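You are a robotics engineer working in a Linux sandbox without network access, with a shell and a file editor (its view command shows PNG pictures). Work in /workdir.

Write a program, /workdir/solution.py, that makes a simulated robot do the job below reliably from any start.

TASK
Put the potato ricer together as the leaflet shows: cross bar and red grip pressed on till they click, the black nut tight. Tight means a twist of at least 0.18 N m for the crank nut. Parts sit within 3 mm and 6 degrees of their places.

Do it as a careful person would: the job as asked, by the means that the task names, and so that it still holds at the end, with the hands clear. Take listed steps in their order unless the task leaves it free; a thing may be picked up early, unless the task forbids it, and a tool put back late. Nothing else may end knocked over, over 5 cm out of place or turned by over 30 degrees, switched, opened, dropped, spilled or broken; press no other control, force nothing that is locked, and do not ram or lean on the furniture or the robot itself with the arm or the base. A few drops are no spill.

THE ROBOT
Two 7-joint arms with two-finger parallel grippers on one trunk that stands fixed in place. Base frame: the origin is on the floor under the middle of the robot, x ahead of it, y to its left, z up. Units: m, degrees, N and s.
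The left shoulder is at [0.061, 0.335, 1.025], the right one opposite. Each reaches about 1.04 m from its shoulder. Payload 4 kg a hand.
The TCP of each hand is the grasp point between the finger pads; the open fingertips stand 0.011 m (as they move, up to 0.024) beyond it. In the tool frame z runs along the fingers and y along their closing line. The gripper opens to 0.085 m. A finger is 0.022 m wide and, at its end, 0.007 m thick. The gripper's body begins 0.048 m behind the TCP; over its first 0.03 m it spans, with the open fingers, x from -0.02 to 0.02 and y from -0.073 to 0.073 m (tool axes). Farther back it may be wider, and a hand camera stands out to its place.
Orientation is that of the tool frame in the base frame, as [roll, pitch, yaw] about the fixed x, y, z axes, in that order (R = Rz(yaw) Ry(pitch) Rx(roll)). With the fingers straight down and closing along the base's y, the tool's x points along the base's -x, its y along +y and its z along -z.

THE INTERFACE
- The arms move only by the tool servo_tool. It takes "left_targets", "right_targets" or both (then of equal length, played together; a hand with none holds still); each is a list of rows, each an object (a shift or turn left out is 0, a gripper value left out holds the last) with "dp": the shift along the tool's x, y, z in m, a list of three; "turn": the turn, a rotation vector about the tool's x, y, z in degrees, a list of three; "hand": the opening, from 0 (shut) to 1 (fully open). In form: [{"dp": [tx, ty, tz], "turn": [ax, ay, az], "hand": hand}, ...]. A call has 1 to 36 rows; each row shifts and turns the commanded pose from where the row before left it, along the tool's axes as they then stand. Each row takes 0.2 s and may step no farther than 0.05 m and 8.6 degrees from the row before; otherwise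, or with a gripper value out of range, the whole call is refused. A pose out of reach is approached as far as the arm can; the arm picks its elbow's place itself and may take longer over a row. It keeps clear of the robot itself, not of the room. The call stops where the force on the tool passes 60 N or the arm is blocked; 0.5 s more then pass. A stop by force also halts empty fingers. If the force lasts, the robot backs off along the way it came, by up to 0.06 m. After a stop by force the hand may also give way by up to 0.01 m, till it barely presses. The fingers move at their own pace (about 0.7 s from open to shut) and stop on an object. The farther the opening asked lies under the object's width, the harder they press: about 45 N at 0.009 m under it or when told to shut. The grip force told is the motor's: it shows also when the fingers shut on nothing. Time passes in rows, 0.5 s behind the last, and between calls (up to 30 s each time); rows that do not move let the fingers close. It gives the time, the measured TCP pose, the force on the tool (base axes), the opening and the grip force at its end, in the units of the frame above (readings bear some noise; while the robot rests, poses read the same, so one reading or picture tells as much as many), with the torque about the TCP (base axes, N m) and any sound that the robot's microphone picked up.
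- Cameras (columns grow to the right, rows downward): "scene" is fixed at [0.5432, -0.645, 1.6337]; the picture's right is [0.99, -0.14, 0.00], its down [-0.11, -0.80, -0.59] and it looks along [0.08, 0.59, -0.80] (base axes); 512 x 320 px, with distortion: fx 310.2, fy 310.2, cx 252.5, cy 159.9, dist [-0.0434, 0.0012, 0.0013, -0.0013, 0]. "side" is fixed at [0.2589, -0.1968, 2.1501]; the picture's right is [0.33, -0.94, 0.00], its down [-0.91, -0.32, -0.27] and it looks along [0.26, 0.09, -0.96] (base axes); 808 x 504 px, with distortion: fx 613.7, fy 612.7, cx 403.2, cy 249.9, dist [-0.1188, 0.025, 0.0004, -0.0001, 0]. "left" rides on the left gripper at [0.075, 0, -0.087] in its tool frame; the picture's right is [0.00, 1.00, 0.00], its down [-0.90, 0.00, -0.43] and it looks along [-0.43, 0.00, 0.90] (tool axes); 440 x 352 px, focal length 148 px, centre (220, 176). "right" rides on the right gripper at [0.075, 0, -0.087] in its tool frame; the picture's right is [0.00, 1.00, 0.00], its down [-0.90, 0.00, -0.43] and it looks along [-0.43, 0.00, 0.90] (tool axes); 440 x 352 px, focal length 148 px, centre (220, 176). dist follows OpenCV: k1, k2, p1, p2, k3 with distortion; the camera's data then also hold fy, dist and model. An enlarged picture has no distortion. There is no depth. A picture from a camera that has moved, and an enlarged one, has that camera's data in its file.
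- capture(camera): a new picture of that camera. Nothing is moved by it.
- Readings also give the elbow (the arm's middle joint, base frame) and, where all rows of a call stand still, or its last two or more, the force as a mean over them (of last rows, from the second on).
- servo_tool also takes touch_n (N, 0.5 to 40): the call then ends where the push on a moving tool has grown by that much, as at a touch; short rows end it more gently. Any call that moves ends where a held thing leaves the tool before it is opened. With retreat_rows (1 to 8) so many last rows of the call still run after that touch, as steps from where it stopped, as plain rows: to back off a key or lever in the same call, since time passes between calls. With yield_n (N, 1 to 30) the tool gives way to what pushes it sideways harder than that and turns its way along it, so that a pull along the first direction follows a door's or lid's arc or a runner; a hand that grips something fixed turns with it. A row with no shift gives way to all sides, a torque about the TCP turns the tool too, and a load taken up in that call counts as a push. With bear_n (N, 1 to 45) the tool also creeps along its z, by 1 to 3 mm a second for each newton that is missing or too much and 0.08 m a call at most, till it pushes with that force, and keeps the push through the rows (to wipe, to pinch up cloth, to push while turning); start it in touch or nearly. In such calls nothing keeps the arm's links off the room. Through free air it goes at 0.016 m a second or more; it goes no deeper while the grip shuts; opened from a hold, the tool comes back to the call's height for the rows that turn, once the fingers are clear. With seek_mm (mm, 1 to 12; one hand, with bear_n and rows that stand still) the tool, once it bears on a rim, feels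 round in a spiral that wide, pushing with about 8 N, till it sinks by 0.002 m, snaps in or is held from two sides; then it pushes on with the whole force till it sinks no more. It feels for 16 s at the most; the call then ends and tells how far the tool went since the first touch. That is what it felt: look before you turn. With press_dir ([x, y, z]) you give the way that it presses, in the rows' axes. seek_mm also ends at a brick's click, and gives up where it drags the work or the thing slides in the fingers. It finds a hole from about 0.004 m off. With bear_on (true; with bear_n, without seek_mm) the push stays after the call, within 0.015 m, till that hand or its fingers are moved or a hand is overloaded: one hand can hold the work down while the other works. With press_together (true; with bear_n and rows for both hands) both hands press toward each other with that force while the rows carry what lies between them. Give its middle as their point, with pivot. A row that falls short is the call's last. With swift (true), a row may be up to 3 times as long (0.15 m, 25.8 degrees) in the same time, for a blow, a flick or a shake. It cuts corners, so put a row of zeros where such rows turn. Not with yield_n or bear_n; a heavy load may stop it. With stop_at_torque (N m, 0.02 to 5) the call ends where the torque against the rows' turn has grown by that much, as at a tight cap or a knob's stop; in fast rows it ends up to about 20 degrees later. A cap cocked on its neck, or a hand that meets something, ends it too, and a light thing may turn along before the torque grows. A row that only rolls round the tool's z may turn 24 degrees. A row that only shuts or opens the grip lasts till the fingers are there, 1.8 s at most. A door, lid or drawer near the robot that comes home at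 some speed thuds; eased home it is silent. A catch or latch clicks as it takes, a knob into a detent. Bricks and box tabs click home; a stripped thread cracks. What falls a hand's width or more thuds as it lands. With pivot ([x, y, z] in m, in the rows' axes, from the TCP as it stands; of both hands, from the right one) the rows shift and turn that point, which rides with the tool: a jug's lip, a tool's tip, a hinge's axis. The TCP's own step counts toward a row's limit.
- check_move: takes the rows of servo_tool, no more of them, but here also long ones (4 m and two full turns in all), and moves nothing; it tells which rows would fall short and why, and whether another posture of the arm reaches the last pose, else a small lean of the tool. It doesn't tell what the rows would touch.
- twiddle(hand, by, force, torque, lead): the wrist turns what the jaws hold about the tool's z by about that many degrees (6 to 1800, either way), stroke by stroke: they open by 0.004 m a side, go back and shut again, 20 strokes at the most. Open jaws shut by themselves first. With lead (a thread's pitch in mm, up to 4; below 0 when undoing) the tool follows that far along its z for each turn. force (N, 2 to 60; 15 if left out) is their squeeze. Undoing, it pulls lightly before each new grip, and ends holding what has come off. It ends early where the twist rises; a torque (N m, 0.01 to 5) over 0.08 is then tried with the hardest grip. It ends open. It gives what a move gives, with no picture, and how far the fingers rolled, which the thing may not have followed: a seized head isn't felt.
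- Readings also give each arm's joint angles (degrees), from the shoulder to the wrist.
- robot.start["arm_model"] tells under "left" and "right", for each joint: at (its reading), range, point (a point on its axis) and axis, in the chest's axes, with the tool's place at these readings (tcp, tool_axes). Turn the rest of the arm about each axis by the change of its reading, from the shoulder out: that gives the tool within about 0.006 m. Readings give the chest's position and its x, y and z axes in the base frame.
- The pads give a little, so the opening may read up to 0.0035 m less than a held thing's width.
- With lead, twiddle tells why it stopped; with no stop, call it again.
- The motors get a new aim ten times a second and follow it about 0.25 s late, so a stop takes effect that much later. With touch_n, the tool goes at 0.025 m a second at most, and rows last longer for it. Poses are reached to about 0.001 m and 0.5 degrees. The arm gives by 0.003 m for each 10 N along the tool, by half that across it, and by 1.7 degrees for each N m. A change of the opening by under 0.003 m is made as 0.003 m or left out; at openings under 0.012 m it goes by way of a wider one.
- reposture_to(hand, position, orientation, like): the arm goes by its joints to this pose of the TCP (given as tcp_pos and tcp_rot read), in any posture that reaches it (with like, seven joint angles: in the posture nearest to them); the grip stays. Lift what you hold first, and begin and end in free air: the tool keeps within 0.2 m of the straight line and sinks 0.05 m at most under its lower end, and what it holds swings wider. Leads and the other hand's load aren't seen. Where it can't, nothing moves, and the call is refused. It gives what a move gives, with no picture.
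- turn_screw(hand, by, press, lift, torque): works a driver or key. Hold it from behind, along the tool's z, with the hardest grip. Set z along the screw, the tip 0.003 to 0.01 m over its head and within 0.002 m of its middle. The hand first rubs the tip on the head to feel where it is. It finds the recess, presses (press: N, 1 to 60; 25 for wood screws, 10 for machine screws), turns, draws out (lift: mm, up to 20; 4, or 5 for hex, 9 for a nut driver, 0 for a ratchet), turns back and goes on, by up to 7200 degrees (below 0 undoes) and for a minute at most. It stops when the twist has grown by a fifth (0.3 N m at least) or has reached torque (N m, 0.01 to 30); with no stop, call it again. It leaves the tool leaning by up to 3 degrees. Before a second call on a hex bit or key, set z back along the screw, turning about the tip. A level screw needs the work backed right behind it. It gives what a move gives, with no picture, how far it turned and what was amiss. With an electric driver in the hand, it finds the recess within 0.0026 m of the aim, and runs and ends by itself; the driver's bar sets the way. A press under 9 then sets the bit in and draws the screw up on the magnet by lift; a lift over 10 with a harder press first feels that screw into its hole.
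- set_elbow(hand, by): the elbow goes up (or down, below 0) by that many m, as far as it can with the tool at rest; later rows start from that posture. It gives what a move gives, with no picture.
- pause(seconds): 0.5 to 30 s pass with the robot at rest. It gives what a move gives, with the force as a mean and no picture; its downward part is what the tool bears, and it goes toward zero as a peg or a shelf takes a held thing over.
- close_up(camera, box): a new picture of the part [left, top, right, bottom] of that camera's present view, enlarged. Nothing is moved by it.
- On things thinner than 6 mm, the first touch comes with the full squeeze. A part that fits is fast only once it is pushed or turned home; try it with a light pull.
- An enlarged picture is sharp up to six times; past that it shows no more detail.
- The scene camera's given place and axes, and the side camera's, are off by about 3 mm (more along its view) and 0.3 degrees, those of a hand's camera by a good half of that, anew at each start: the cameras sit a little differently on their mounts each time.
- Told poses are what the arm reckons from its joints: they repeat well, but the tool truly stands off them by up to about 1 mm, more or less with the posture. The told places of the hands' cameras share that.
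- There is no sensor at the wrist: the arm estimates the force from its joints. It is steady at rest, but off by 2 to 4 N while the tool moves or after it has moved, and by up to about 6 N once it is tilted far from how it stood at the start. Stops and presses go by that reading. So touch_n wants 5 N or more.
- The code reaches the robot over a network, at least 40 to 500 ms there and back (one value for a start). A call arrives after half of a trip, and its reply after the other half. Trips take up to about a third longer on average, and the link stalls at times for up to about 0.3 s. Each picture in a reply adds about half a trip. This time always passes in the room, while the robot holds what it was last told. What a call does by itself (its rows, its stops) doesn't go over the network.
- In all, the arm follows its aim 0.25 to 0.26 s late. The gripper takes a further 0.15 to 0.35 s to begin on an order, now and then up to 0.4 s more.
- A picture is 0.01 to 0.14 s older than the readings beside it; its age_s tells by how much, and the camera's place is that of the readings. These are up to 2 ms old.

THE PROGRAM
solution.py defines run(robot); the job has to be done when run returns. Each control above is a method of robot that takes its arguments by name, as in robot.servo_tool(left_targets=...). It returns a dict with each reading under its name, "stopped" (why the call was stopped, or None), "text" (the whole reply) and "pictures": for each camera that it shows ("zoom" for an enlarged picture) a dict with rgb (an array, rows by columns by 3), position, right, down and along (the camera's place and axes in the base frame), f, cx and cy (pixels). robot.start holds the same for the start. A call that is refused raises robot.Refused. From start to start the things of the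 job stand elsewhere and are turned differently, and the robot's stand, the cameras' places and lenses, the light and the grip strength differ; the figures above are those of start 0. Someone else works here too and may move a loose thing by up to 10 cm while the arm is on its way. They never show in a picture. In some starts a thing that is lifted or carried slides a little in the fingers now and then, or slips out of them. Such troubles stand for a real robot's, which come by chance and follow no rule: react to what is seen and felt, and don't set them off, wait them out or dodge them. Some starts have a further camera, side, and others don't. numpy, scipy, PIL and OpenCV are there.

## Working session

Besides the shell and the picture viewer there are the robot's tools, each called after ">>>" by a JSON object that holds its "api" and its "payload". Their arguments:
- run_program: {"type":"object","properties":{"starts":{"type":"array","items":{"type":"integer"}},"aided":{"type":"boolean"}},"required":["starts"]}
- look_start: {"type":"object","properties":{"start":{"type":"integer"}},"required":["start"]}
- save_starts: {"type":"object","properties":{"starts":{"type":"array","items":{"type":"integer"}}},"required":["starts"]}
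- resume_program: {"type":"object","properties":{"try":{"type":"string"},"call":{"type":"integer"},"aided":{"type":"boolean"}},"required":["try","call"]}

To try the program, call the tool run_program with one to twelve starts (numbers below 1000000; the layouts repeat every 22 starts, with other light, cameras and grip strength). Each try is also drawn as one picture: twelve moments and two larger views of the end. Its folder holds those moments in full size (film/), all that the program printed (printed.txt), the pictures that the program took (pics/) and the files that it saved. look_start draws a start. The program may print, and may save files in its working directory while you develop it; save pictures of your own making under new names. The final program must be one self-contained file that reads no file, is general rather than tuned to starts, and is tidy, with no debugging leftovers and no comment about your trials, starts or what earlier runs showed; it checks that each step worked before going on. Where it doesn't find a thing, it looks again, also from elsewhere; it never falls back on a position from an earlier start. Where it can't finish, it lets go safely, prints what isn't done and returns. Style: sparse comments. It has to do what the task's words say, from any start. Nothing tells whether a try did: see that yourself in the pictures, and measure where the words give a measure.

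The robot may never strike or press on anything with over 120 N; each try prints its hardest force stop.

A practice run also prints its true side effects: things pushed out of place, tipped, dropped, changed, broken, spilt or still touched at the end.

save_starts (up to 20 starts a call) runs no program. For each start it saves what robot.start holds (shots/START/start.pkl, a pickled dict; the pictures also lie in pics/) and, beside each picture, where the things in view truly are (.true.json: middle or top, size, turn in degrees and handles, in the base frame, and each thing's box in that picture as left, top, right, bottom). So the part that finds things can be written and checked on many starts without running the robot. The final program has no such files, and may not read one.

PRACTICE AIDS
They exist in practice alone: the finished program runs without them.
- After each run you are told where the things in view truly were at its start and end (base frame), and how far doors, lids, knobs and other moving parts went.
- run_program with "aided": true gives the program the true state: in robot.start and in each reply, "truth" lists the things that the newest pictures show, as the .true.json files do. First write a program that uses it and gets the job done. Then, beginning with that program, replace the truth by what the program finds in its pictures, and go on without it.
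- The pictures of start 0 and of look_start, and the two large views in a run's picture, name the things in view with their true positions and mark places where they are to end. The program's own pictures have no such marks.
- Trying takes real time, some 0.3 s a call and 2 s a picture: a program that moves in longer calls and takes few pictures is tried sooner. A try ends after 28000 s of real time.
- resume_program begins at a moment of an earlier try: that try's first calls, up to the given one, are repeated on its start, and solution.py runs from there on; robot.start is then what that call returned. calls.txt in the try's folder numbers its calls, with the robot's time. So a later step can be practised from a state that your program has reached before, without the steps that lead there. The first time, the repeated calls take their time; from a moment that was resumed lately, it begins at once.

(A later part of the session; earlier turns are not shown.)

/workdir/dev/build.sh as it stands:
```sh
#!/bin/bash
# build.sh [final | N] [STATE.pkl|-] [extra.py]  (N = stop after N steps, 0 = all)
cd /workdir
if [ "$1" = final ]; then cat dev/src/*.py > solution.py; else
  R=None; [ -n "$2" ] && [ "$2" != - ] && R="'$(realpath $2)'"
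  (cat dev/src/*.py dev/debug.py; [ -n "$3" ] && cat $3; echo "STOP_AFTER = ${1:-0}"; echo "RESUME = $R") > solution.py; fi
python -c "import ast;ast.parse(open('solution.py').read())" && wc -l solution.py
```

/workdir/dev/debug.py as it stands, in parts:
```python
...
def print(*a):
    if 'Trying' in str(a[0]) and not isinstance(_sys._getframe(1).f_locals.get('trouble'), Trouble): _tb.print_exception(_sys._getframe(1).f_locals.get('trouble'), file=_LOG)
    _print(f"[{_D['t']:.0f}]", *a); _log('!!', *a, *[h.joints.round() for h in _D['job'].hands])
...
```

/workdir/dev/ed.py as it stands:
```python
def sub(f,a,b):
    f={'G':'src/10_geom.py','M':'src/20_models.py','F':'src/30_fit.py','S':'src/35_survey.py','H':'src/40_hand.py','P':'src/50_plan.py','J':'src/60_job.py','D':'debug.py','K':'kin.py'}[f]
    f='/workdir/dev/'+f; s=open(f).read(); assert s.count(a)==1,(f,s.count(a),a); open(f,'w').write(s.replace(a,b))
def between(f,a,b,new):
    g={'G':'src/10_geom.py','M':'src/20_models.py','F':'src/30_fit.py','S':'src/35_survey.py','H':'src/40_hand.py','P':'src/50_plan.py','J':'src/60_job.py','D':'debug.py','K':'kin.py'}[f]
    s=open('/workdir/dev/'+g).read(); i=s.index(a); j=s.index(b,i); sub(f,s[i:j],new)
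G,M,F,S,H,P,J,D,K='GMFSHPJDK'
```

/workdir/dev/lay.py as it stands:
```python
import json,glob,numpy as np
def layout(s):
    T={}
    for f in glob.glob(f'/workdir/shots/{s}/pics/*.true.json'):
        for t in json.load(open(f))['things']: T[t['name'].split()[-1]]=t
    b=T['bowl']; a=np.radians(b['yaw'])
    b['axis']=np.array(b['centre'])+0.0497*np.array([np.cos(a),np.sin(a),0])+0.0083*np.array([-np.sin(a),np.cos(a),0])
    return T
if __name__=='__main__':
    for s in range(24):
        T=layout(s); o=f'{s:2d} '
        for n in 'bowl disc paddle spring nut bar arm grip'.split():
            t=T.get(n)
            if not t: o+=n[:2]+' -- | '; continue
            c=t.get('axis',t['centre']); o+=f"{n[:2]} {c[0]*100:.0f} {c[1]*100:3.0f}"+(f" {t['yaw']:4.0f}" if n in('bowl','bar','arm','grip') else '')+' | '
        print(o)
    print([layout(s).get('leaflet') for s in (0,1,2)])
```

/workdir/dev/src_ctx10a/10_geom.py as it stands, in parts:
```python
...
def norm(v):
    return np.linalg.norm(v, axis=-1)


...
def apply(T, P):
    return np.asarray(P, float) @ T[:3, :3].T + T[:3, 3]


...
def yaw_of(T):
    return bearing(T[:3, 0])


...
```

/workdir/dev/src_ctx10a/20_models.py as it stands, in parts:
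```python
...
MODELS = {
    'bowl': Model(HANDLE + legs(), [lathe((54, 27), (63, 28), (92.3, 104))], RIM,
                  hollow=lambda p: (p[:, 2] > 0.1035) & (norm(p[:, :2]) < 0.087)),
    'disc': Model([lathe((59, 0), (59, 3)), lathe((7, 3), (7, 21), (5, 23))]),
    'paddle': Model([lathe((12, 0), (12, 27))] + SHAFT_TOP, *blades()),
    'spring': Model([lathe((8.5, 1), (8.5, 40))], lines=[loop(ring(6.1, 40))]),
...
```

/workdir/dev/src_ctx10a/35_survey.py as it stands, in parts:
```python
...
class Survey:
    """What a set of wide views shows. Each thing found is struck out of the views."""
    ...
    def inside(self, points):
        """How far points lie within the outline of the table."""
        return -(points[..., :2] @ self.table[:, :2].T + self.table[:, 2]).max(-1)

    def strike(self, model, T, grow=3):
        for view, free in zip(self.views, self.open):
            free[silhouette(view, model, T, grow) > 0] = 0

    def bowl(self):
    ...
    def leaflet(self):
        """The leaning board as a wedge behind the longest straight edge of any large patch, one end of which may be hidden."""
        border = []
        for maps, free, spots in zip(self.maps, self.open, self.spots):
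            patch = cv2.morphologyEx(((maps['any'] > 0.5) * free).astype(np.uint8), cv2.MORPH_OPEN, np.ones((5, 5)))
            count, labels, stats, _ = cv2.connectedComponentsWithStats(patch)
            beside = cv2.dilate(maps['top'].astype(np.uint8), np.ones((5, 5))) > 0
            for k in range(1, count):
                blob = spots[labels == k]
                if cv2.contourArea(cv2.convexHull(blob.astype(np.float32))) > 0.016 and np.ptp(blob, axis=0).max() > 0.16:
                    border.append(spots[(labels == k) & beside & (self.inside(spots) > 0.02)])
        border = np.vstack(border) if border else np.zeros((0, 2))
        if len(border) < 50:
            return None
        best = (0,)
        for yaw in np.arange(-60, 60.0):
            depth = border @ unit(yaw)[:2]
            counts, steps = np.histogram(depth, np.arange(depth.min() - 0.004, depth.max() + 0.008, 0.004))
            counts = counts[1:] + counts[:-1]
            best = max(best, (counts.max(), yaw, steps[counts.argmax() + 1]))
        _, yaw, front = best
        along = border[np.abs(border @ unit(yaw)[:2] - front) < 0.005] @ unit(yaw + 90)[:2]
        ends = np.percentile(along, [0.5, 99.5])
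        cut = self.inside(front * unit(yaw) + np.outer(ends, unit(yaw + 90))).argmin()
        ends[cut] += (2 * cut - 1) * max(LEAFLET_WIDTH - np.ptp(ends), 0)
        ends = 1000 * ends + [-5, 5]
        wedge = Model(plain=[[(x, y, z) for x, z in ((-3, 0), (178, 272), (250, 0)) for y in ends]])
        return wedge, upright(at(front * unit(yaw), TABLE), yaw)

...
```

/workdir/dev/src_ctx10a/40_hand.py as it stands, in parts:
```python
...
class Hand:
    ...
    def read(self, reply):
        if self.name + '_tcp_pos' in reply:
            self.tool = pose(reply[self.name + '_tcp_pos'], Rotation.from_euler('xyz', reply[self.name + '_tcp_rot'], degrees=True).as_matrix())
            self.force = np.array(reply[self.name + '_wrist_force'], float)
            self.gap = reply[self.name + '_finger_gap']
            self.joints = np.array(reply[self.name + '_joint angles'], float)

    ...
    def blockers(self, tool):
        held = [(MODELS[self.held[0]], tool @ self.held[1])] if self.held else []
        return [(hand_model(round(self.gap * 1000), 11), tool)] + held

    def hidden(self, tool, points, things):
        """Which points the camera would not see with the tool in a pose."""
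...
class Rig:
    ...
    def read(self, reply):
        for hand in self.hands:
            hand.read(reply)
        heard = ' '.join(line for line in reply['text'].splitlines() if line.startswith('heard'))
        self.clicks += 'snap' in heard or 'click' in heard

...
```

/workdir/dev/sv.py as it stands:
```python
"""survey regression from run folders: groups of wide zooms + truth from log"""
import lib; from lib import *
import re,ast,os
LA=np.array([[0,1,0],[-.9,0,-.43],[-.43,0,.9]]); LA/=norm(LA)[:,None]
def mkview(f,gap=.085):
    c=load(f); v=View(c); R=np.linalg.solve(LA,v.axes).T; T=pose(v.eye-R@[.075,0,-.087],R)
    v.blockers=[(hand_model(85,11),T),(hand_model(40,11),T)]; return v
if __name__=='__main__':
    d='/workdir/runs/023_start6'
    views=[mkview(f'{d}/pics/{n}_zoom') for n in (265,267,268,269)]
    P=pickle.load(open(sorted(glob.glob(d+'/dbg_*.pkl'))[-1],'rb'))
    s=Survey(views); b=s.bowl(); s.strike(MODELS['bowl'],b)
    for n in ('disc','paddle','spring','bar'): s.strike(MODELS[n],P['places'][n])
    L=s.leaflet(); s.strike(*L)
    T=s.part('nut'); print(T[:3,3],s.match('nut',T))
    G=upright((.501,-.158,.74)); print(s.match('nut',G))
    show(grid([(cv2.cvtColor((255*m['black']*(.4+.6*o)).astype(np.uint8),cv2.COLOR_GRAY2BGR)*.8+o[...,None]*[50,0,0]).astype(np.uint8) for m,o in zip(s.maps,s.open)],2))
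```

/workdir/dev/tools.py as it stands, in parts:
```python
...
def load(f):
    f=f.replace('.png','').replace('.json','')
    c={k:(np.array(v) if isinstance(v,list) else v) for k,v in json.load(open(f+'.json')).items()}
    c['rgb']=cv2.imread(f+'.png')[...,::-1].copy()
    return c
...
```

View /workdir/dev/m.png

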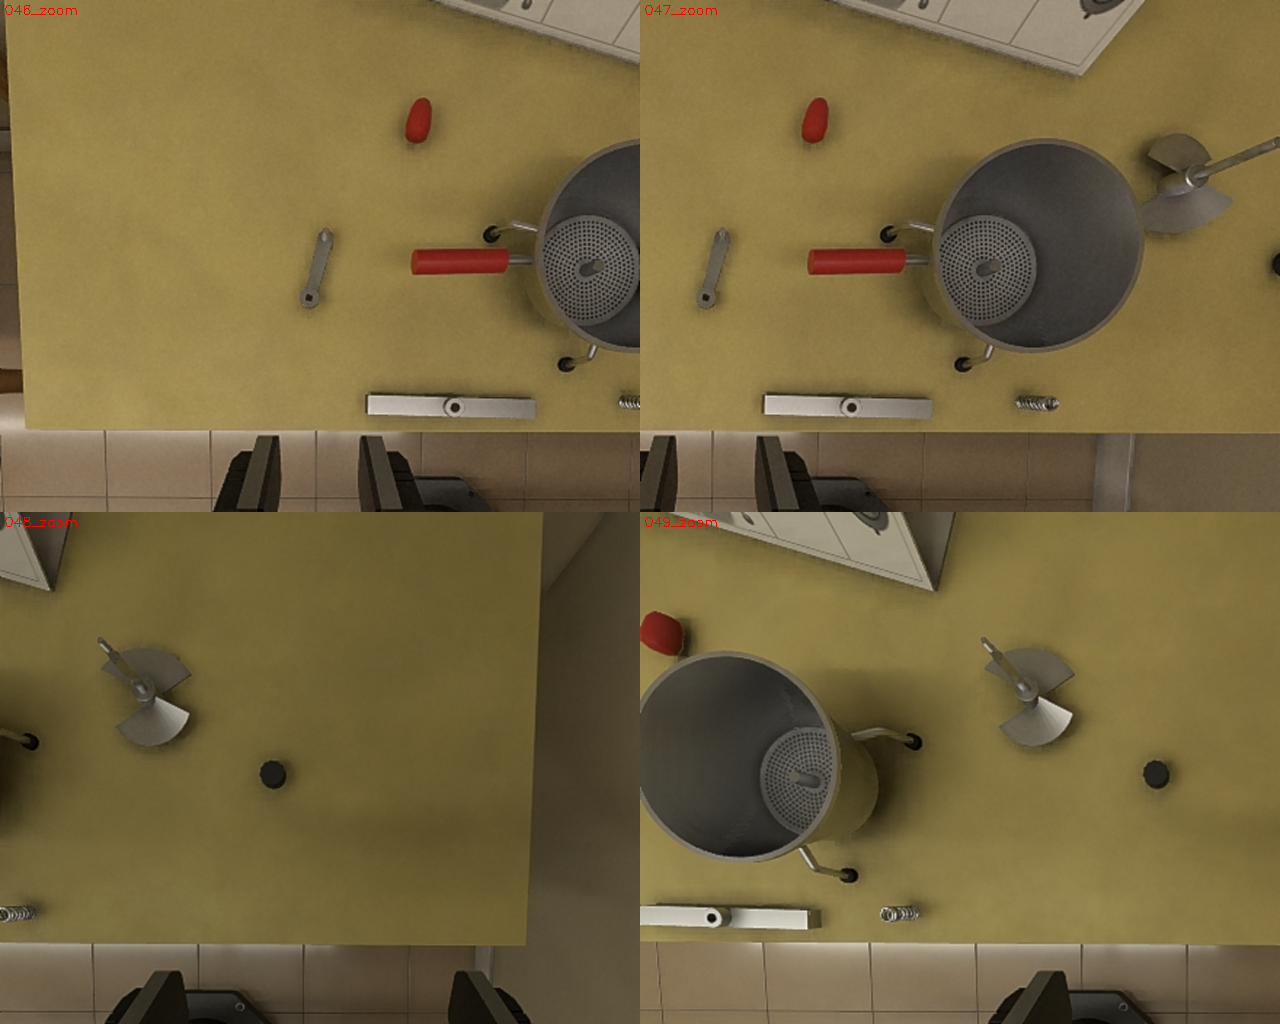

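```bash
cd /workdir/dev; cat > e17.py <<'EOF'
import lib; from lib import *
from sv import mkview
import os
seen={}
for d in sorted(glob.glob('/workdir/runs/0[3-6]*_start*'))[::-1]:
    lay=int(d.split('start')[-1])%22
    if seen.get(lay,0)>=2 or not os.path.exists(d+'/pics/011_zoom.png') or not os.path.exists(d+'/log.txt'): continue
    if not open(d+'/log.txt').readline().startswith('[') or 'calib' not in open(d+'/log.txt').readline(): continue
    fs=sorted(glob.glob(d+'/pics/*_zoom.png'))[2:6]
    seen[lay]=seen.get(lay,0)+1
    views=[mkview(f[:-4]) for f in fs]
    for v in views: v.blockers=v.blockers[:1]
    s=Survey(views); b=s.bowl()
    if b is None: continue
    s.strike(MODELS['bowl'],b); o=[]
    for maps, free, spots in zip(s.maps, s.open, s.spots):
        patch = cv2.morphologyEx(((maps['any'] > 0.5) * free).astype(np.uint8), cv2.MORPH_OPEN, np.ones((5, 5)))
        count, labels, stats, _ = cv2.connectedComponentsWithStats(patch)
        for k in range(1,count):
            blob=spots[labels==k]; a=cv2.contourArea(cv2.convexHull(blob.astype(np.float32)))
            if a>0.003 and blob[:,0].max()>.9: o.append(f"{a*1000:.0f}/{np.ptp(blob,axis=0).max():.2f}/x{blob[:,0].max():.2f}/in{s.inside(blob).min()*1000:.0f}")
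    L=s.leaflet()
    print(lay,d[-12:],' '.join(o),'|',L and (round(yaw_of(L[1])),(apply(L[1],L[0].corners[L[0].corners[:,0]<0])[:,:2]).round(2).tolist()),flush=True)
EOF
python e17.py | sort -n
```

```text
0 /046_start44 7/0.14/x0.96/in2 11/0.32/x0.96/in1 5/0.21/x0.96/in1 14/0.38/x0.96/in2 | None
0 064_start220 8/0.15/x0.96/in1 12/0.33/x0.96/in1 5/0.20/x0.96/in3 13/0.38/x0.96/in4 | None
1 065_start221 27/0.19/x0.97/in1 63/0.46/x0.97/in1 33/0.27/x0.96/in3 67/0.53/x0.96/in3 | (5, [[0.84, -0.27], [0.81, 0.17]])
1 s/041_start1 28/0.19/x0.97/in1 62/0.47/x0.97/in2 35/0.27/x0.97/in1 69/0.54/x0.97/in1 | (5, [[0.85, -0.27], [0.81, 0.17]])
2 051_start200 14/0.31/x0.96/in4 13/0.33/x0.96/in2 16/0.40/x0.96/in2 | (10, [[0.96, -0.39], [0.88, 0.04]])
3 051_start201 28/0.32/x0.97/in2 42/0.41/x0.97/in1 46/0.48/x0.97/in2 | (-9, [[0.83, -0.38], [0.9, 0.05]])
3 065_start223 3/0.08/x0.96/in2 30/0.32/x0.96/in1 42/0.41/x0.96/in2 45/0.47/x0.96/in2 | (-8, [[0.83, -0.39], [0.89, 0.05]])
4 065_start224 10/0.17/x0.96/in2 23/0.44/x0.96/in1 12/0.27/x0.96/in1 24/0.48/x0.96/in1 | (5, [[0.93, -0.29], [0.89, 0.16]])
4 066_start246 12/0.17/x0.96/in1 26/0.44/x0.96/in1 13/0.27/x0.96/in1 24/0.48/x0.96/in1 | (5, [[0.92, -0.28], [0.88, 0.16]])
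5 051_start203 21/0.33/x0.96/in1 30/0.40/x0.96/in1 32/0.45/x0.96/in1 | (-9, [[0.86, -0.38], [0.92, 0.06]])
5 063_start225 21/0.32/x0.97/in1 32/0.40/x0.97/in1 34/0.46/x0.97/in1 | (-9, [[0.85, -0.38], [0.92, 0.05]])
6 056_start204 16/0.23/x0.96/in2 17/0.32/x0.96/in2 22/0.38/x0.96/in1 | (18, [[0.99, -0.22], [0.86, 0.2]])
6 066_start226 17/0.24/x0.96/in3 19/0.34/x0.96/in3 23/0.39/x0.96/in2 | (19, [[0.99, -0.22], [0.85, 0.19]])
7 056_start205 10/0.24/x0.96/in1 33/0.51/x0.96/in1 20/0.22/x0.96/in2 30/0.45/x0.96/in2 | (-13, [[0.84, -0.18], [0.94, 0.25]])
7 s/041_start7 9/0.24/x0.96/in2 32/0.51/x0.96/in2 19/0.21/x0.96/in2 29/0.45/x0.96/in2 | (-13, [[0.85, -0.18], [0.94, 0.25]])
8 064_start250 9/0.17/x0.96/in1 14/0.38/x0.96/in2 6/0.24/x0.96/in2 17/0.44/x0.96/in2 | (9, [[0.96, -0.27], [0.89, 0.17]])
8 065_start272 10/0.18/x0.96/in2 16/0.40/x0.96/in1 7/0.26/x0.96/in1 18/0.47/x0.96/in1 | (9, [[0.96, -0.27], [0.89, 0.16]])
9 056_start207 11/0.26/x0.97/in1 18/0.37/x0.97/in2 6/0.09/x0.97/in3 15/0.32/x0.97/in2 | (-15, [[0.88, -0.06], [0.99, 0.36]])
9 067_start229 9/0.23/x0.96/in2 15/0.34/x0.96/in2 5/0.08/x0.96/in2 14/0.31/x0.96/in2 | None
10 057_start208 11/0.24/x0.96/in2 15/0.43/x0.97/in1 5/0.20/x0.97/in1 19/0.47/x0.97/in1 | (7, [[0.95, -0.2], [0.9, 0.24]])
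10 067_start230 11/0.24/x0.97/in2 15/0.43/x0.97/in2 4/0.21/x0.97/in1 15/0.47/x0.97/in1 | None
11 057_start209 25/0.33/x0.97/in1 34/0.47/x0.97/in2 8/0.11/x0.96/in4 28/0.38/x0.96/in4 | (2, [[0.9, -0.12], [0.88, 0.32]])
11 063_start231 26/0.33/x0.96/in2 35/0.47/x0.96/in2 7/0.11/x0.96/in2 26/0.38/x0.96/in2 | (1, [[0.89, -0.12], [0.88, 0.32]])
12 /041_start12 37/0.30/x0.96/in2 52/0.49/x0.96/in1 14/0.17/x0.96/in2 51/0.45/x0.96/in2 | (13, [[0.9, -0.18], [0.8, 0.25]])
12 057_start210 38/0.30/x0.97/in1 53/0.50/x0.97/in2 14/0.17/x0.97/in4 50/0.45/x0.97/in4 | (13, [[0.9, -0.17], [0.8, 0.26]])
13 057_start211 11/0.22/x0.97/in2 25/0.48/x0.97/in1 13/0.21/x0.97/in1 24/0.46/x0.97/in1 | (-3, [[0.9, -0.22], [0.92, 0.23]])
13 064_start233 11/0.23/x0.97/in1 24/0.48/x0.97/in1 13/0.22/x0.97/in2 25/0.46/x0.97/in2 | (-2, [[0.9, -0.22], [0.92, 0.22]])
14 /041_start14 37/0.31/x0.96/in2 59/0.53/x0.96/in1 17/0.14/x0.96/in2 52/0.42/x0.96/in2 | (0, [[0.84, -0.13], [0.84, 0.31]])
14 060_start212 37/0.30/x0.96/in1 60/0.53/x0.97/in1 17/0.14/x0.96/in2 51/0.42/x0.96/in1 | (1, [[0.84, -0.15], [0.84, 0.3]])
15 060_start213 11/0.14/x0.96/in2 31/0.41/x0.96/in2 21/0.31/x0.96/in1 32/0.48/x0.96/in1 | (5, [[0.91, -0.32], [0.87, 0.12]])
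16 060_start214 8/0.16/x0.96/in2 13/0.37/x0.96/in1 7/0.25/x0.96/in2 16/0.43/x0.96/in1 | (9, [[0.96, -0.29], [0.89, 0.15]])
16 066_start236 8/0.15/x0.96/in2 14/0.39/x0.96/in1 6/0.25/x0.96/in1 14/0.43/x0.96/in1 | None
17 060_start215 4/0.15/x0.96/in1 29/0.43/x0.96/in1 25/0.30/x0.96/in2 29/0.43/x0.96/in1 | (-16, [[0.84, -0.27], [0.96, 0.15]])
17 067_start237 4/0.15/x0.96/in2 29/0.43/x0.96/in1 25/0.30/x0.96/in1 29/0.44/x0.96/in1 | (-16, [[0.84, -0.27], [0.96, 0.16]])
18 061_start216 20/0.41/x0.96/in1 22/0.47/x0.96/in2 8/0.11/x0.90/in63 15/0.30/x0.96/in2 8/0.11/x0.90/in64 | (-6, [[0.89, -0.03], [0.94, 0.41]])
18 067_start238 18/0.41/x0.96/in2 21/0.47/x0.96/in1 8/0.11/x0.90/in62 14/0.30/x0.96/in3 8/0.11/x0.90/in62 | (-6, [[0.9, -0.03], [0.94, 0.41]])
19 063_start239 24/0.33/x0.96/in2 27/0.44/x0.96/in1 24/0.40/x0.96/in1 | (14, [[0.95, -0.13], [0.85, 0.29]])
20 061_start218 10/0.19/x0.96/in2 33/0.46/x0.97/in1 23/0.26/x0.96/in2 33/0.46/x0.96/in2 | (-8, [[0.86, -0.25], [0.92, 0.19]])
20 066_start240 10/0.18/x0.96/in1 33/0.46/x0.96/in2 21/0.26/x0.96/in2 32/0.47/x0.96/in2 | (-8, [[0.86, -0.25], [0.92, 0.19]])
```

```bash
cd /workdir/dev; cat > e_tmp.py <<'EOF'
from ed import *
sub(S, "                if cv2.contourArea(cv2.convexHull(blob.astype(np.float32))) > 0.016 and np.ptp(blob, axis=0).max() > 0.16:\n",
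       "                if np.ptp(blob, axis=0).max() > 0.2 and self.inside(blob[blob[:, 0].argmax()]) < 0.01:\n")
sub(S, '"""The leaning board as a wedge behind the longest straight edge of any large patch, one end of which may be hidden."""',
       '"""The leaning board as a wedge behind the longest edge of a patch that runs off the far side; one end may be hidden."""')
EOF
python e_tmp.py; python e17.py | sort -n | sed 's/ [0-9]*\/0\..*|/ |/'; cat lf.py | head -30
```

```text
0 /046_start44 | (11, [[0.98, -0.29], [0.89, 0.14]])
0 064_start220 | (10, [[0.97, -0.3], [0.9, 0.14]])
1 065_start221 | (5, [[0.85, -0.27], [0.81, 0.18]])
1 s/041_start1 | (6, [[0.85, -0.27], [0.8, 0.17]])
2 051_start200 | (11, [[0.96, -0.4], [0.88, 0.03]])
3 051_start201 | (-9, [[0.83, -0.38], [0.9, 0.05]])
3 065_start223 | (-8, [[0.83, -0.39], [0.89, 0.05]])
4 065_start224 | (5, [[0.93, -0.28], [0.89, 0.16]])
4 066_start246 | (5, [[0.92, -0.28], [0.88, 0.16]])
5 051_start203 | (-9, [[0.86, -0.38], [0.92, 0.06]])
5 063_start225 | (-9, [[0.85, -0.38], [0.92, 0.05]])
6 056_start204 | (18, [[0.99, -0.22], [0.86, 0.2]])
6 066_start226 | (19, [[0.99, -0.22], [0.85, 0.19]])
7 056_start205 | (-15, [[0.84, -0.18], [0.95, 0.25]])
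7 s/041_start7 | (-15, [[0.84, -0.18], [0.96, 0.24]])
8 064_start250 | (9, [[0.96, -0.27], [0.89, 0.17]])
8 065_start272 | (9, [[0.96, -0.27], [0.89, 0.16]])
9 056_start207 | (-15, [[0.88, -0.06], [0.99, 0.37]])
9 067_start229 | (-16, [[0.87, -0.05], [1.0, 0.37]])
10 057_start208 | (7, [[0.95, -0.2], [0.9, 0.23]])
10 067_start230 | (7, [[0.96, -0.21], [0.9, 0.23]])
11 057_start209 | (2, [[0.9, -0.12], [0.88, 0.32]])
11 063_start231 | (1, [[0.89, -0.12], [0.88, 0.32]])
12 /041_start12 | (13, [[0.9, -0.18], [0.8, 0.25]])
12 057_start210 | (13, [[0.9, -0.17], [0.8, 0.26]])
13 057_start211 | (-3, [[0.9, -0.22], [0.92, 0.23]])
13 064_start233 | (-4, [[0.89, -0.21], [0.92, 0.23]])
14 /041_start14 | (0, [[0.84, -0.13], [0.84, 0.31]])
14 060_start212 | (1, [[0.84, -0.15], [0.84, 0.3]])
15 060_start213 | (5, [[0.91, -0.32], [0.87, 0.12]])
16 060_start214 | (9, [[0.96, -0.29], [0.89, 0.15]])
16 066_start236 | (9, [[0.96, -0.29], [0.9, 0.14]])
17 060_start215 | (-16, [[0.84, -0.27], [0.96, 0.15]])
17 067_start237 | (-16, [[0.84, -0.27], [0.96, 0.16]])
18 061_start216 | (-6, [[0.89, -0.03], [0.94, 0.41]])
18 067_start238 | (-6, [[0.9, -0.03], [0.94, 0.41]])
19 063_start239 | (14, [[0.95, -0.13], [0.85, 0.29]])
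20 061_start218 | (-8, [[0.86, -0.25], [0.92, 0.19]])
20 066_start240 | (-8, [[0.86, -0.25], [0.92, 0.19]])
import sys,glob,pickle,re,json,numpy as np
for d in sorted(glob.glob(f'/workdir/runs/{sys.argv[1]}_start*')):
    out=[]
    for f in sorted(glob.glob(d+'/state_*.pkl'),key=lambda f:int(f.split('_')[-2])):
        st=pickle.load(open(f,'rb'))
        if not st['leaflet']: continue
        C,T=st['leaflet']; P=C@T[:3,:3].T+T[:3,3]
        out.append(f'{P[:,1].min()*1000:.0f}/{P[:,1].max()*1000:.0f}')
    print(d.split('/')[-1],*out)
```

```bash
cd /workdir/dev; cat > e18.py <<'EOF'
import glob,re,ast,numpy as np
for d in sorted(glob.glob('/workdir/runs/0[56]*_start*')):
    try: L=open(d+'/log.txt').read().splitlines()
    except OSError: continue
    T=None; out=[]
    for i,l in enumerate(L):
        if '] truth' in l: T=ast.literal_eval(l.split('truth ',1)[1])
        if '] survey' in l and T is not None and '] truth' in L[i-1]:
            S=ast.literal_eval(l[l.index('{'):])
            for n,(p,y,t) in S.items():
                k={'crank':'arm'}.get(n,n)
                if k in T:
                    e=np.linalg.norm(np.array(p)-T[k][0][:2])
                    if e>(.045 if n=='crank' else .03 if n!='paddle' else .06): out.append(f"{l.split('|')[0][1:]}:{l.split()[2]}v:{n}{p}")
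            out+= [f"{l.split('|')[0][1:]}:miss {k}" for k in T if {'arm':'crank'}.get(k,k) not in S and not (k=='arm' and T[k][0][2]>.8) and T[k][0][2]<.8]
    if out: print(d.split('/')[-1],int(d.split('start')[-1])%22,' '.join(out)[:330])
EOF
python e18.py
cat > e19.py <<'EOF'
import lib; from lib import *
from sv import mkview
import os,json
for d in sorted(glob.glob('/workdir/runs/06[4-7]*_start*')):
    fs=[f for f in sorted(glob.glob(d+'/pics/*_zoom.json')) if abs(json.load(open(f))['f']-260.6)<8 and json.load(open(f))['position'][2]>1.15]
    groups=[];last=-9
    for f in fs:
        n=int(os.path.basename(f).split('_')[0])
        if n-last>6: groups.append([])
        groups[-1].append(f); last=n
    o=[]
    for g in groups:
        if len(g)<4: continue
        views=[mkview(f[:-5]) for f in g]
        for v in views: v.blockers=v.blockers[:1]
        s=Survey(views); b=s.bowl()
        if b is None: o.append('nobowl'); continue
        s.strike(MODELS['bowl'],b); L=s.leaflet()
        if not L: o.append('None'); continue
        P=apply(L[1],L[0].corners[L[0].corners[:,0]<0]); o.append(f"{'*'*(len(g)>4)}{yaw_of(L[1]):.0f}/{P[:,0].mean()*100:.0f}/{P[:,1].min()*100:.0f}/{P[:,1].max()*100:.0f}")
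    print(d[-8:],' '.join(o),flush=True)
EOF
python e19.py
```

```text
050_start103 15 503:4v:bar[0.633, 0.102] 503:miss disc 503:miss arm
056_start206 8 47:4v:crank[0.935, -0.031] 47:4v:spring[0.742, 0.336]
057_start208 10 81:4v:spring[0.945, -0.138] 133:4v:spring[0.951, -0.15] 148:4v:spring[0.949, -0.127]
060_start214 16 42:4v:crank[0.94, -0.081]
064_start220 0 44:4v:crank[0.938, -0.04] 86:4v:crank[0.942, -0.065] 126:4v:crank[0.94, -0.061] 232:4v:crank[0.942, -0.072]
066_start236 16 95:4v:crank[0.94, -0.061]
067_start229 9 49:4v:crank[0.936, 0.113] 49:4v:spring[0.688, 0.345] 96:4v:crank[0.94, 0.124] 96:4v:spring[0.688, 0.345] 118:4v:crank[0.94, 0.127] 118:4v:spring[0.688, 0.344] 132:4v:crank[0.933, 0.102] 174:4v:crank[0.942, 0.133] 214:4v:crank[0.941, 0.128] 220:6v:nut[0.935, 0.711]
067_start230 10 54:4v:spring[0.946, -0.02] 84:4v:spring[0.942, -0.005]
start220 10/93/-30/14 10/93/-30/14 10/93/-30/13 10/93/-30/14 *11/93/-31/12 10/93/-30/13 10/93/-30/14 10/93/-30/14
start222 11/92/-39/4 11/92/-39/4 11/92/-39/4 11/92/-39/4 11/92/-39/4 11/92/-39/4 11/92/-39/4 11/92/-39/4
start233 -4/91/-21/23 -4/91/-21/23 -4/91/-21/23 -4/91/-21/23 -4/91/-21/23 -4/91/-21/23 -4/91/-21/23 -4/91/-21/23
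start250 9/93/-27/17 9/93/-27/17 9/93/-27/17 9/93/-27/17 9/93/-27/17 9/93/-27/17 9/93/-27/17 9/93/-27/17 9/93/-27/17 9/93/-27/17 9/93/-27/17 9/93/-27/17 9/93/-27/17 9/93/-27/17 9/93/-27/17
start221 5/83/-27/18 5/83/-27/18 5/83/-27/17 5/83/-27/17 5/83/-27/18 5/83/-27/17 5/83/-27/18 5/83/-27/18 5/83/-27/18
start223 -8/86/-39/5 -8/86/-39/5 -8/86/-39/5 -8/86/-39/5 -8/86/-39/5 -8/86/-39/5 -8/86/-39/5 -8/86/-39/5
start224 5/91/-28/16 5/91/-29/16 5/91/-29/16 5/91/-29/16 5/91/-28/16 5/91/-28/16 5/91/-29/16 5/91/-28/16 5/91/-28/16
start272 9/93/-27/16 9/93/-27/16 9/93/-27/16 9/93/-27/16 9/93/-28/16 9/93/-27/16 9/93/-28/16 9/93/-28/16
start226 19/92/-22/19 19/92/-22/19 19/92/-22/19 19/92/-22/19 19/92/-22/19 19/92/-22/19 19/92/-22/19 19/92/-22/20 19/92/-22/20
start236 9/93/-29/14 9/93/-29/15 9/93/-29/14 9/93/-29/14 9/93/-29/15 9/93/-29/14 9/93/-29/14 9/93/-29/14 9/93/-29/14
start240 -8/89/-25/19 -8/89/-25/19 -8/89/-25/19 -8/89/-25/19 -8/89/-25/19 -8/89/-25/19 -7/89/-26/19 -8/89/-25/19
start246 5/90/-28/16 5/90/-28/16 5/90/-28/16 5/90/-28/16 5/90/-28/16 5/90/-28/16 5/90/-28/16 5/90/-28/16 5/90/-28/16
start229 -16/94/-5/37 -16/94/-5/37 -16/93/-6/37 -16/94/-5/37 -16/94/-5/37 -16/94/-5/37 *-16/93/-6/36 *-16/94/-5/37 -16/93/-6/37 -16/94/-5/37
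start230 7/93/-21/23 7/93/-21/23 7/93/-21/23 7/93/-21/23 7/93/-21/23 7/93/-21/23 7/93/-21/23 7/93/-21/23 7/93/-21/23 7/93/-21/23 7/93/-21/23 7/93/-21/23
start237 -16/90/-27/16 -16/90/-26/16 -16/90/-27/15 -16/90/-27/16 -16/90/-27/16 -16/90/-27/16 -16/90/-27/15 -16/90/-27/15
start238 -6/92/-3/41 -6/92/-3/41 -6/92/-3/41 -5/92/-3/41 -6/92/-3/41 -6/92/-3/41 -6/92/-3/41 -6/92/-3/41
```

```bash
cd /workdir; dev/build.sh 0
```

```text
2179 solution.py
```

>>> {"api": "run_program", "payload": {"starts": [242,251,252,258], "aided": true}}

```text
start 242: the program ran to its end; ended at 741 s after 499 calls; force stops 0; side effects: none; picture: runs/068_start242/film.png
truly, at the start (base frame, m): ricer bowl middle [0.708, -0.015, 0.792], turned -110.0 degrees; sieve disc middle [0.586, -0.351, 0.751], turned -89.0 degrees; pressing paddle middle [0.76, -0.286, 0.794], turned -72.0 degrees; coil spring middle [0.763, -0.391, 0.76], turned 9.0 degrees; crank arm middle [0.67, 0.269, 0.754], turned 75.0 degrees; cross bar middle [0.66, 0.058, 0.752], turned -92.0 degrees; crank nut middle [0.527, -0.137, 0.749], turned 153.0 degrees; crank grip middle [0.884, 0.233, 0.753], turned 33.0 degrees
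truly, at the end (base frame, m): ricer bowl middle [0.705, -0.016, 0.792], turned -112.0 degrees; sieve disc middle [0.696, -0.065, 0.781], turned -76.0 degrees; pressing paddle middle [0.695, -0.065, 0.827], turned -111.0 degrees; coil spring middle [0.695, -0.065, 0.822], turned -41.0 degrees; crank arm middle [0.682, -0.098, 0.872], turned -112.0 degrees; cross bar middle [0.695, -0.065, 0.845], turned 68.0 degrees; crank nut middle [0.695, -0.066, 0.88], turned -32.0 degrees; crank grip middle [0.669, -0.131, 0.883], turned -6.0 degrees
[308] Trying again: the nut slipped out of the right hand.
[629] Trying again: the red grip slipped out of the left hand.
[737] The potato ricer is put together.
[740] c-p -1 n-p 79 c-b 0 n [ 0.695 -0.066] 0.87 tilt 1 clicks 2 twist 0.34 cpu 49

start 251: the program ran to its end; ended at 592 s after 428 calls; force stops 0; side effects: none; picture: runs/068_start251/film.png
truly, at the start (base frame, m): ricer bowl middle [0.65, 0.117, 0.792], turned -88.0 degrees; sieve disc middle [0.604, -0.127, 0.751], turned -86.0 degrees; pressing paddle middle [0.76, -0.16, 0.794], turned -56.0 degrees; coil spring middle [0.517, -0.009, 0.76], turned 29.0 degrees; crank arm middle [0.667, 0.353, 0.754], turned -15.0 degrees; cross bar middle [0.511, 0.199, 0.752], turned 89.0 degrees; crank nut middle [0.676, -0.297, 0.749], turned -72.0 degrees; crank grip middle [0.822, 0.243, 0.753], turned -12.0 degrees
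truly, at the end (base frame, m): ricer bowl middle [0.649, 0.116, 0.792], turned -88.0 degrees; sieve disc middle [0.659, 0.068, 0.781], turned -55.0 degrees; pressing paddle middle [0.659, 0.067, 0.827], turned -87.0 degrees; coil spring middle [0.659, 0.068, 0.822], turned -34.0 degrees; crank arm middle [0.66, 0.033, 0.872], turned -88.0 degrees; cross bar middle [0.66, 0.067, 0.845], turned 92.0 degrees; crank nut middle [0.659, 0.067, 0.88], turned 102.0 degrees; crank grip middle [0.662, -0.003, 0.884], turned 134.0 degrees
[589] The potato ricer is put together.
[592] c-p -1 n-p -171 c-b 0 n [0.659 0.067] 0.87 tilt 1 clicks 2 twist 0.35 cpu 40

start 252: the program ran to its end; ended at 762 s after 516 calls; force stops 0; side effects: none; picture: runs/068_start252/film.png
truly, at the start (base frame, m): ricer bowl middle [0.661, 0.1, 0.792], turned -90.0 degrees; sieve disc middle [0.562, -0.162, 0.751], turned 66.0 degrees; pressing paddle middle [0.751, -0.143, 0.794], turned 104.0 degrees; coil spring middle [0.597, -0.268, 0.76], turned -28.0 degrees; crank arm middle [0.577, 0.284, 0.754], turned 172.0 degrees; cross bar middle [0.527, 0.138, 0.752], turned 88.0 degrees; crank nut middle [0.741, -0.353, 0.749], turned -136.0 degrees; crank grip middle [0.856, 0.214, 0.753], turned 115.0 degrees
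truly, at the end (base frame, m): ricer bowl middle [0.664, 0.091, 0.792], turned -94.0 degrees; sieve disc middle [0.669, 0.042, 0.781], turned 103.0 degrees; pressing paddle middle [0.669, 0.041, 0.827], turned -95.0 degrees; coil spring middle [0.669, 0.04, 0.822], turned 113.0 degrees; crank arm middle [0.666, 0.006, 0.872], turned -95.0 degrees; cross bar middle [0.669, 0.041, 0.845], turned 86.0 degrees; crank nut middle [0.669, 0.04, 0.88], turned -137.0 degrees; crank grip middle [0.663, -0.03, 0.883], turned 135.0 degrees
[84] Trying again: the paddle slipped out of the right hand.
[272] Trying again: the crank arm slipped out of the left hand.
[758] The potato ricer is put together.
[762] c-p 0 n-p -42 c-b -1 n [0.669 0.04 ] 0.87 tilt 1 clicks 2 twist 0.39 cpu 59

start 258: the program ran to its end; ended at 643 s after 465 calls; force stops 0; side effects: none; picture: runs/068_start258/film.png
truly, at the start (base frame, m): ricer bowl middle [0.625, -0.005, 0.792], turned -95.0 degrees; sieve disc middle [0.602, -0.375, 0.751], turned 1.0 degrees; pressing paddle middle [0.772, -0.337, 0.794], turned -46.0 degrees; coil spring middle [0.581, -0.195, 0.76], turned 61.0 degrees; crank arm middle [0.72, 0.395, 0.754], turned 71.0 degrees; cross bar middle [0.624, 0.098, 0.752], turned -80.0 degrees; crank nut middle [0.776, -0.012, 0.749], turned -127.0 degrees; crank grip middle [0.721, 0.216, 0.753], turned 18.0 degrees
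truly, at the end (base frame, m): ricer bowl middle [0.619, -0.007, 0.792], turned -96.0 degrees; sieve disc middle [0.622, -0.056, 0.781], turned 38.0 degrees; pressing paddle middle [0.622, -0.057, 0.827], turned -96.0 degrees; coil spring middle [0.622, -0.056, 0.822], turned 3.0 degrees; crank arm middle [0.619, -0.091, 0.872], turned -96.0 degrees; cross bar middle [0.622, -0.057, 0.845], turned 85.0 degrees; crank nut middle [0.622, -0.058, 0.88], turned 72.0 degrees; crank grip middle [0.615, -0.127, 0.883], turned -135.0 degrees
[640] The potato ricer is put together.
[643] c-p 0 n-p 168 c-b 0 n [ 0.622 -0.058] 0.87 tilt 1 clicks 2 twist 0.46 cpu 43
```

```bash
cd /workdir; python dev/an.py 068; python dev/e18.py | grep ^068; grep -h "bowl moved" runs/068_start252/log.txt | cut -c1-70 | awk '$4>2'
```

```text
== 068_start242
[238|171] * stopped in row 1 right hand: the held thing left the tool; the commanded pose is now the measured one
[306|222] * stopped in row 1 right hand: the held thing left the tool; the commanded pose is now the measured one
[308|223] !! Trying again: the nut slipped out of the right hand. 
[627|412] * stopped in row 9 left hand: the held thing left the tool; the commanded pose is now the measured one
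[629|413] !! Trying again: the red grip slipped out of the left hand. 
   nut:  2425 [0.2  0.25 0.29 0.36]   2465 [0.33 0.34] 
== 068_start251
[184|149] * stopped in row 1 left hand: the held thing left the tool; the commanded pose is now the measured one
   nut:  2433 [0.4]   2453 [0.35] 
== 068_start252
[83|60] * heard: thud | stopped in row 7 right hand: the held thing left the tool; the commanded pose is now the measured one
[84|61] !! Trying again: the paddle slipped out of the right hand. 
[139|90] seek h4.9
[270|199] * stopped in row 1 left hand: the held thing left the tool; the commanded pose is now the measured one
[272|200] !! Trying again: the crank arm slipped out of the left hand. 
[357|263] seek h-0.8
[623|407] crank 0.26 0.34 ends [0.26, 0.22, 0.21, 0.14] err [-0.7 -2.  -0. ] yaw 0.7 tilt 0.0/0 z [0.859, 0.887]
   nut:  2420 [0.42]   2440 [0.39] 
== 068_start258
[50|30] seek h-2.0
[129|96] seek h-1.2
[225|169] * stopped in row 1 right hand: the held thing left the tool; the commanded pose is now the measured one
   nut:  2449 [0.43]   2469 [0.46] 
[230|165]   bowl moved 2.3 score 0.43 err [-1.1  2. ] yaw 0.3 tilt 0.0
[299|221]   bowl moved 2.3 score 0.45 err [-2.8 -0.3] yaw -0.4 tilt 0.
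```

```bash
cd /workdir; grep -A32 "\[84|61\]" runs/068_start252/log.txt | cut -c1-190 | tail -26; python dev/ins.py paddle | tail -32 | cut -c1-200
```

```text
[107|79]   held paddle 0.45 gain 0.03 gap 0.0099 d [-0.8 -0.4  1.5] rot 0.2 | nominal err [-0.8  1.   0.5] yaw 0.4 tilt 0.0/0 z [0.74, 0.849]
[113|82]   bowl moved 0.8 score 0.51 err [-1.4 -0.2] yaw 0.0 tilt 0.0/0 z [0.74, 0.844]
[113|83]   sight disc 0.43 seen 0.73 d [-0.8 -0.4] err [-1.1  0.8  0.5] yaw -65.4 tilt 0.0/0 z [0.77, 0.793]
[113|84]   held paddle 0.38 gain 0.00 gap 0.0099 d [-0.9 -0.5  1.5] rot 0.2 | nominal err [-1.3  0.3  1.7] yaw 0.3 tilt 0.3/0 z [0.898, 1.007]
[120|88]    aligned [ 0.34  0.29 -1.1 ] 0.28deg
[122|89]    feel True f [1.4 1.  1.9] h 5.0
[139|90]    * the right tool went since the first touch: [0.0015, -0.0016, -0.0001]
[139|90]    bear seek {} f [-0.7  1.   9.4] h 4.9
[142|93]    feel True f [-0.5  1.3  4.2] h 4.9
[147|97]   bowl moved 2.0 score 0.42 err [-1.8 -0.1] yaw 0.4 tilt 0.0/0 z [0.74, 0.844]
[147|98]   sight disc 0.40 seen 0.73 d [-0.4 -0.4] err [-1.2  0.8  0.5] yaw -76.0 tilt 0.0/0 z [0.77, 0.793]
[147|99]   held paddle 0.35 gain 0.12 gap 0.0096 d [-4.  -0.3  8.7] rot 0.1 | nominal err [-1.2  0.2  5.3] yaw -2.9 tilt 0.4/1 z [0.892, 1.003]
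[147|100]   held paddle 0.35 gain -0.00 gap 0.0096 d [-0.5 -0.5  1.2] rot 0.1 | nominal err [-1.3 -0.3 -2.6] yaw 1.1 tilt 0.4/1 z [0.892, 1.003]
[155|104]    aligned [-0.44  0.87  0.25] 0.17deg
[157|105]    feel False f [ 0.3 -0.7  6.2] h -3.0
[157|106]   held paddle 0.39 gain -0.05 gap 0.0096 d [ 1.1 -0.6 -1.6] rot -0.7 | nominal err [-1.   0.1 -2.5] yaw 1.4 tilt 0.4/1 z [0.772, 0.882]
[159|107]    bear 8 {} f [ 1.4 -0.2  7.5] h -3.0
[164|111] STEP 2 spring
[167|117] truth {'spring': ([0.597, -0.268, 0.76], -28.0, 0), 'arm': ([0.577, 0.284, 0.754], 172.0, 0), 'bar': ([0.527, 0.138, 0.752], 88.0, 0), 'nut': ([0.741, -0.353, 0.749], -136.0, 0), '
[167|117] survey 4 {'bowl': ([0.669, 0.049], -90, 0), 'bar': ([0.525, 0.136], 88, 0), 'crank': ([0.61, 0.278], 172, 0), 'grip': ([0.849, 0.232], 107, 83), 'nut': ([0.74, -0.353], 0, 0), 'spr
[167|118]   ident right spring [(0.41), (0.41)] 0.41 seen 1.00 err [-0.6  1.1 -0.5] yaw 28.4 tilt 0.0/0 z [0.74, 0.781]
[167|118] plan spring right cost 0.5 FINAL [ 0.594 -0.267  0.786] [ 0. 20.  0.] -> [0.669 0.049 0.801] [30. 20.  0.] slide [0. 0.]
[175|122]   ident right spring [(0.36), (0.36)] 0.36 seen 1.00 err [-1.5  1.8 -0.5] yaw 28.4 tilt 0.0/0 z [0.74, 0.781]
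[175|123]   inspect spring 0.35 seen 1.00 err [-1.5  1.8 -0.5] yaw 28.4 tilt 0.0/0 z [0.74, 0.781]
[182|129]   held spring 0.40 gain 0.07 gap 0.0173 d [-2.  -0.3  2.1] rot -1.6 | nominal err [-1.5  1.3 -1.5] yaw 28.4 tilt 0.0/0 z [0.74, 0.781]
[188|133]   bowl moved 1.6 score 0.44 err [-3.   0.1] yaw -0.4 tilt 0.0/0 z [0.74, 0.844]
060_start212 right  [57. 20.  0.] off(1.2,-0.2) al(0.1,0.1) F0.1 B8
060_start213 right  [-1. 10.  0.] off(-0.8,0.5) al(0.3,0.5) F1.0 B8
060_start214 right  [12. 10.  0.] off(0.9,-0.1) al(0.1,0.6) F-0.1 B8
060_start215 right  [35. 30.  0.] off(0.5,-0.3) al(0.6,0.0) F-0.1 B8
061_start216 right  [53. 20.  0.] off(0.1,-0.3) al(0.1,0.2) F0.1 B8
061_start217 right  [ 9. 20.  0.] off(-1.1,0.5) al(-0.1,-0.4) F0.2 B8
061_start218 right  [-3. 10.  0.] off(0.6,-0.7) al(0.1,-0.5) F-0.5 B8
061_start219 right  [-21.  10.   0.] off(-0.7,1.7) al(-0.1,0.1) F-0.1 B8
063_start225 right  [47. 10.  0.] off(-0.7,0.5) al(-0.2,0.6) F0.0 B8
063_start228 right  [ 5. 10.  0.] off(-1.5,0.3) al(-0.8,0.2) F0.7 B8
063_start231 right  [17. 20.  0.] off(-0.6,-0.1) al(-0.2,-0.6) F0.2 B8
063_start239 right  [ 6. 20.  0.] off(0.4,-0.8) al(0.1,-0.9) F0.1 B8
064_start220 right  [40. 10.  0.] off(0.5,-0.9) al(0.6,-0.2) F-0.3 B8
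064_start222 right  [-5. 10.  0.] off(0.3,0.0) al(0.5,-0.4) F0.3 B8
064_start233 right  [39. 20.  0.] off(-0.7,-2.8) al(0.3,-0.4) F20.0 seek[0.6, 0.6, -20.0] B8
064_start250 right  [ 5. 10.  0.] off(-0.3,-0.4) al(-0.0,-0.0) F0.0 B8
065_start221 right  [22. 10.  0.] off(-0.7,-1.0) al(0.3,-0.2) F-0.0 B8
065_start223 right  [ 8. 10.  0.] off(0.9,0.1) al(-0.1,0.2) F-0.1 B8
065_start224 right  [46. 10.  0.] off(1.2,-0.2) al(-0.0,-0.3) F0.1 B8
065_start272 right  [ 5. 10.  0.] off(-1.2,-0.6) al(-0.5,-0.3) F-0.1 B8
066_start226 right  [50. 10.  0.] off(-1.1,-0.9) al(-0.5,-1.1) F0.1 B8
066_start236 right  [12. 10.  0.] off(-0.7,0.4) al(-0.0,0.3) F-0.0 B8
066_start240 right  [-2. 10.  0.] off(-0.3,-0.8) al(-0.2,-0.1) F0.0 B8
066_start246 right  [47. 10.  0.] off(-0.6,-1.0) al(-0.4,-0.2) F0.2 B8
067_start229 right  [47. 20.  0.] off(-1.8,0.3) al(-0.1,0.3) F-0.2 B8
067_start230 right  [53. 20.  0.] off(1.0,-1.9) al(-0.1,-1.1) F19.9 seek[-3.1, 2.1, -20.0] B8
067_start237 right  [43. 20.  0.] off(-1.1,0.9) al(-0.6,0.0) F-0.5 B8
067_start238 right  [39. 20.  0.] off(0.2,-1.2) al(-0.2,0.3) F0.1 B8
068_start242 right  [40. 10.  0.] off(-0.1,0.8) al(0.4,0.5) F0.0 B8
068_start251 right  [47. 20.  0.] off(-0.7,-0.6) al(-0.2,-0.2) F-0.4 B8
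068_start252 right  [57. 20.  0.] off(0.5,0.8) al(0.3,0.3) F5.0 seek[1.5, -1.6, -0.1] F4.9 off(-0.3,2.0) al(-0.4,0.9) F-3.0 B8
068_start258 right  [11. 10.  0.] off(0.8,-0.0) al(0.7,-0.1) F-0.1 B8
```

```bash
cd /workdir; dev/build.sh final; cp solution.py dev/final_v2.py; python - <<'EOF'
import ast,re,collections
src=open('solution.py').read(); t=ast.parse(src)
defs=[n.name for n in ast.walk(t) if isinstance(n,(ast.FunctionDef,ast.ClassDef))]
defs+=[x.id for n in t.body if isinstance(n,ast.Assign) for x in n.targets if isinstance(x,ast.Name)]
defs+=[x.attr for n in ast.walk(t) if isinstance(n,ast.Attribute) and isinstance(n.ctx,ast.Store) for x in [n]]
for d in sorted(set(defs)):
    if len(re.findall(r'\b'+re.escape(d)+r'\b',src))<2: print('unused',d)
# unused locals / args
for f in ast.walk(t):
    if isinstance(f,ast.FunctionDef):
        st={n.id for n in ast.walk(f) if isinstance(n,ast.Name) and isinstance(n.ctx,ast.Store)}|{a.arg for a in f.args.args}
        ld={n.id for n in ast.walk(f) if isinstance(n,ast.Name) and isinstance(n.ctx,ast.Load)}
        u=st-ld-{'_','self'}
        if u: print(f.name,u)
print([l for l in src.splitlines() if re.search(r'\bopen\(|pickle|imwrite|truth|np\.load|np\.save',l)])
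print(max(len(l) for l in src.splitlines()), sum(len(l)>140 for l in src.splitlines()))
print([l.strip() for l in src.splitlines() if '#' in l and '---' not in l])
EOF
```

```text
2024 solution.py
leaflet {'stats'}
attempt {'attempt'}
[]
179 9
['# Other edges show on these parts when they lie.', '# What stands out on the upper side of the parts whose outline is the same upside down.', '# For each way that a part can lie: its attitude, and the yaws that look different.', '# The libraries raise the others at a picture that shows too little to work on.', '# width: across the grasp; floor: height of the fingertips on the part; waist: where it is taken if it lies;', '# seat: height of its base when on; entry: where that first meets the assembly; slack: if it stops no higher', "# than this over its seat, it isn't caught; period: of its yaw, 0 if round; sag: how far a long part", '# may slide down without leaving the fingers.', '# The parts that click, with the spacing of the places at which they are tried if they catch.', '# Where the long parts can be taken by their flat faces while they lie on edge: x, z and thickness.', 'with contextlib.suppress(Trouble):  # lifting off may be reported as the loss of a held thing']
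```

```bash
cd /workdir/dev; awk 'length>138 {print FILENAME": "$0}' src/*.py
```

```text
src/35_survey.py:         red = sum(cv2.remap(cv2.GaussianBlur(m['red'], (0, 0), 4), *v.project(points).astype(np.float32).transpose(2, 0, 1), cv2.INTER_LINEAR).mean(1)
src/35_survey.py:         rated = [(quality * (0.8 if k else 1) * trust(T), T) for k, found in enumerate(self.candidates(name, rests)) for quality, T in found]
src/40_hand.py:             self.tool = pose(reply[self.name + '_tcp_pos'], Rotation.from_euler('xyz', reply[self.name + '_tcp_rot'], degrees=True).as_matrix())
src/50_plan.py: FLATS = {'bar': [(x, 0.0125, 0.003) for x in (-0.07, -0.03, 0.03, 0.07)], 'crank': [(0, 0.006, 0.012), (0.03, 0.003, 0.006), (0.05, 0.003, 0.006)]}
src/50_plan.py:     tools = [T @ pinch((0, 0, 0), PARTS[name].floor + 0.001, heading, tilt, PARTS[name].width) for heading in (0, 180) for tilt in (25, -25)]
src/50_plan.py:             out = min(self.around.room_along(tool, grasp.width, slide), self.around.room_along(shifted(tool, slide), grasp.width, 0.1 * UP))
src/50_plan.py:         costs = np.where((ends[..., 2, 2] < (-0.3 if awkward else -0.45)) & (np.abs(ends[..., 2, 1] - tools[:, None, 2, 1]) < 0.1), costs + 3 * (1 + ends[..., 2, 2]) ** 2, np.inf)
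src/60_job.py:             starts.append(Fit([view], model, shifted(T, -sag / 2 * UP), [(UP, 0.7 * sag), (ahead, 0.003)], [(UP, 8)], pivot=pads, stiffness=0).T)
src/60_job.py:             if not hand.can([above, tool, above, shifted(end, UP * (PARTS[name].entry + 0.01 - PARTS[name].seat if final else 0.03)), end]):
src/60_job.py:         goals = [upright(spot, yaw) @ resting(name, R) for spot in spots for yaw in HEADINGS for R in (self.places[name][:3, :3], STANDING)]
src/60_job.py:         _, hand, heading, tilt = min(((h.strain(shifted(on_top(a, t), clear * UP)) + (t / 12) ** 2 + sum(h.miss(on_top(a, t)) * np.array([10, 0.02])), h, a, t)
src/60_job.py:         return pinch(self.places['nut'][:3, 3] + 0.066 * unit(direction), PARTS['crank'].seat + 0.0105, direction + 180, 62, 0, corner=0.009)
```

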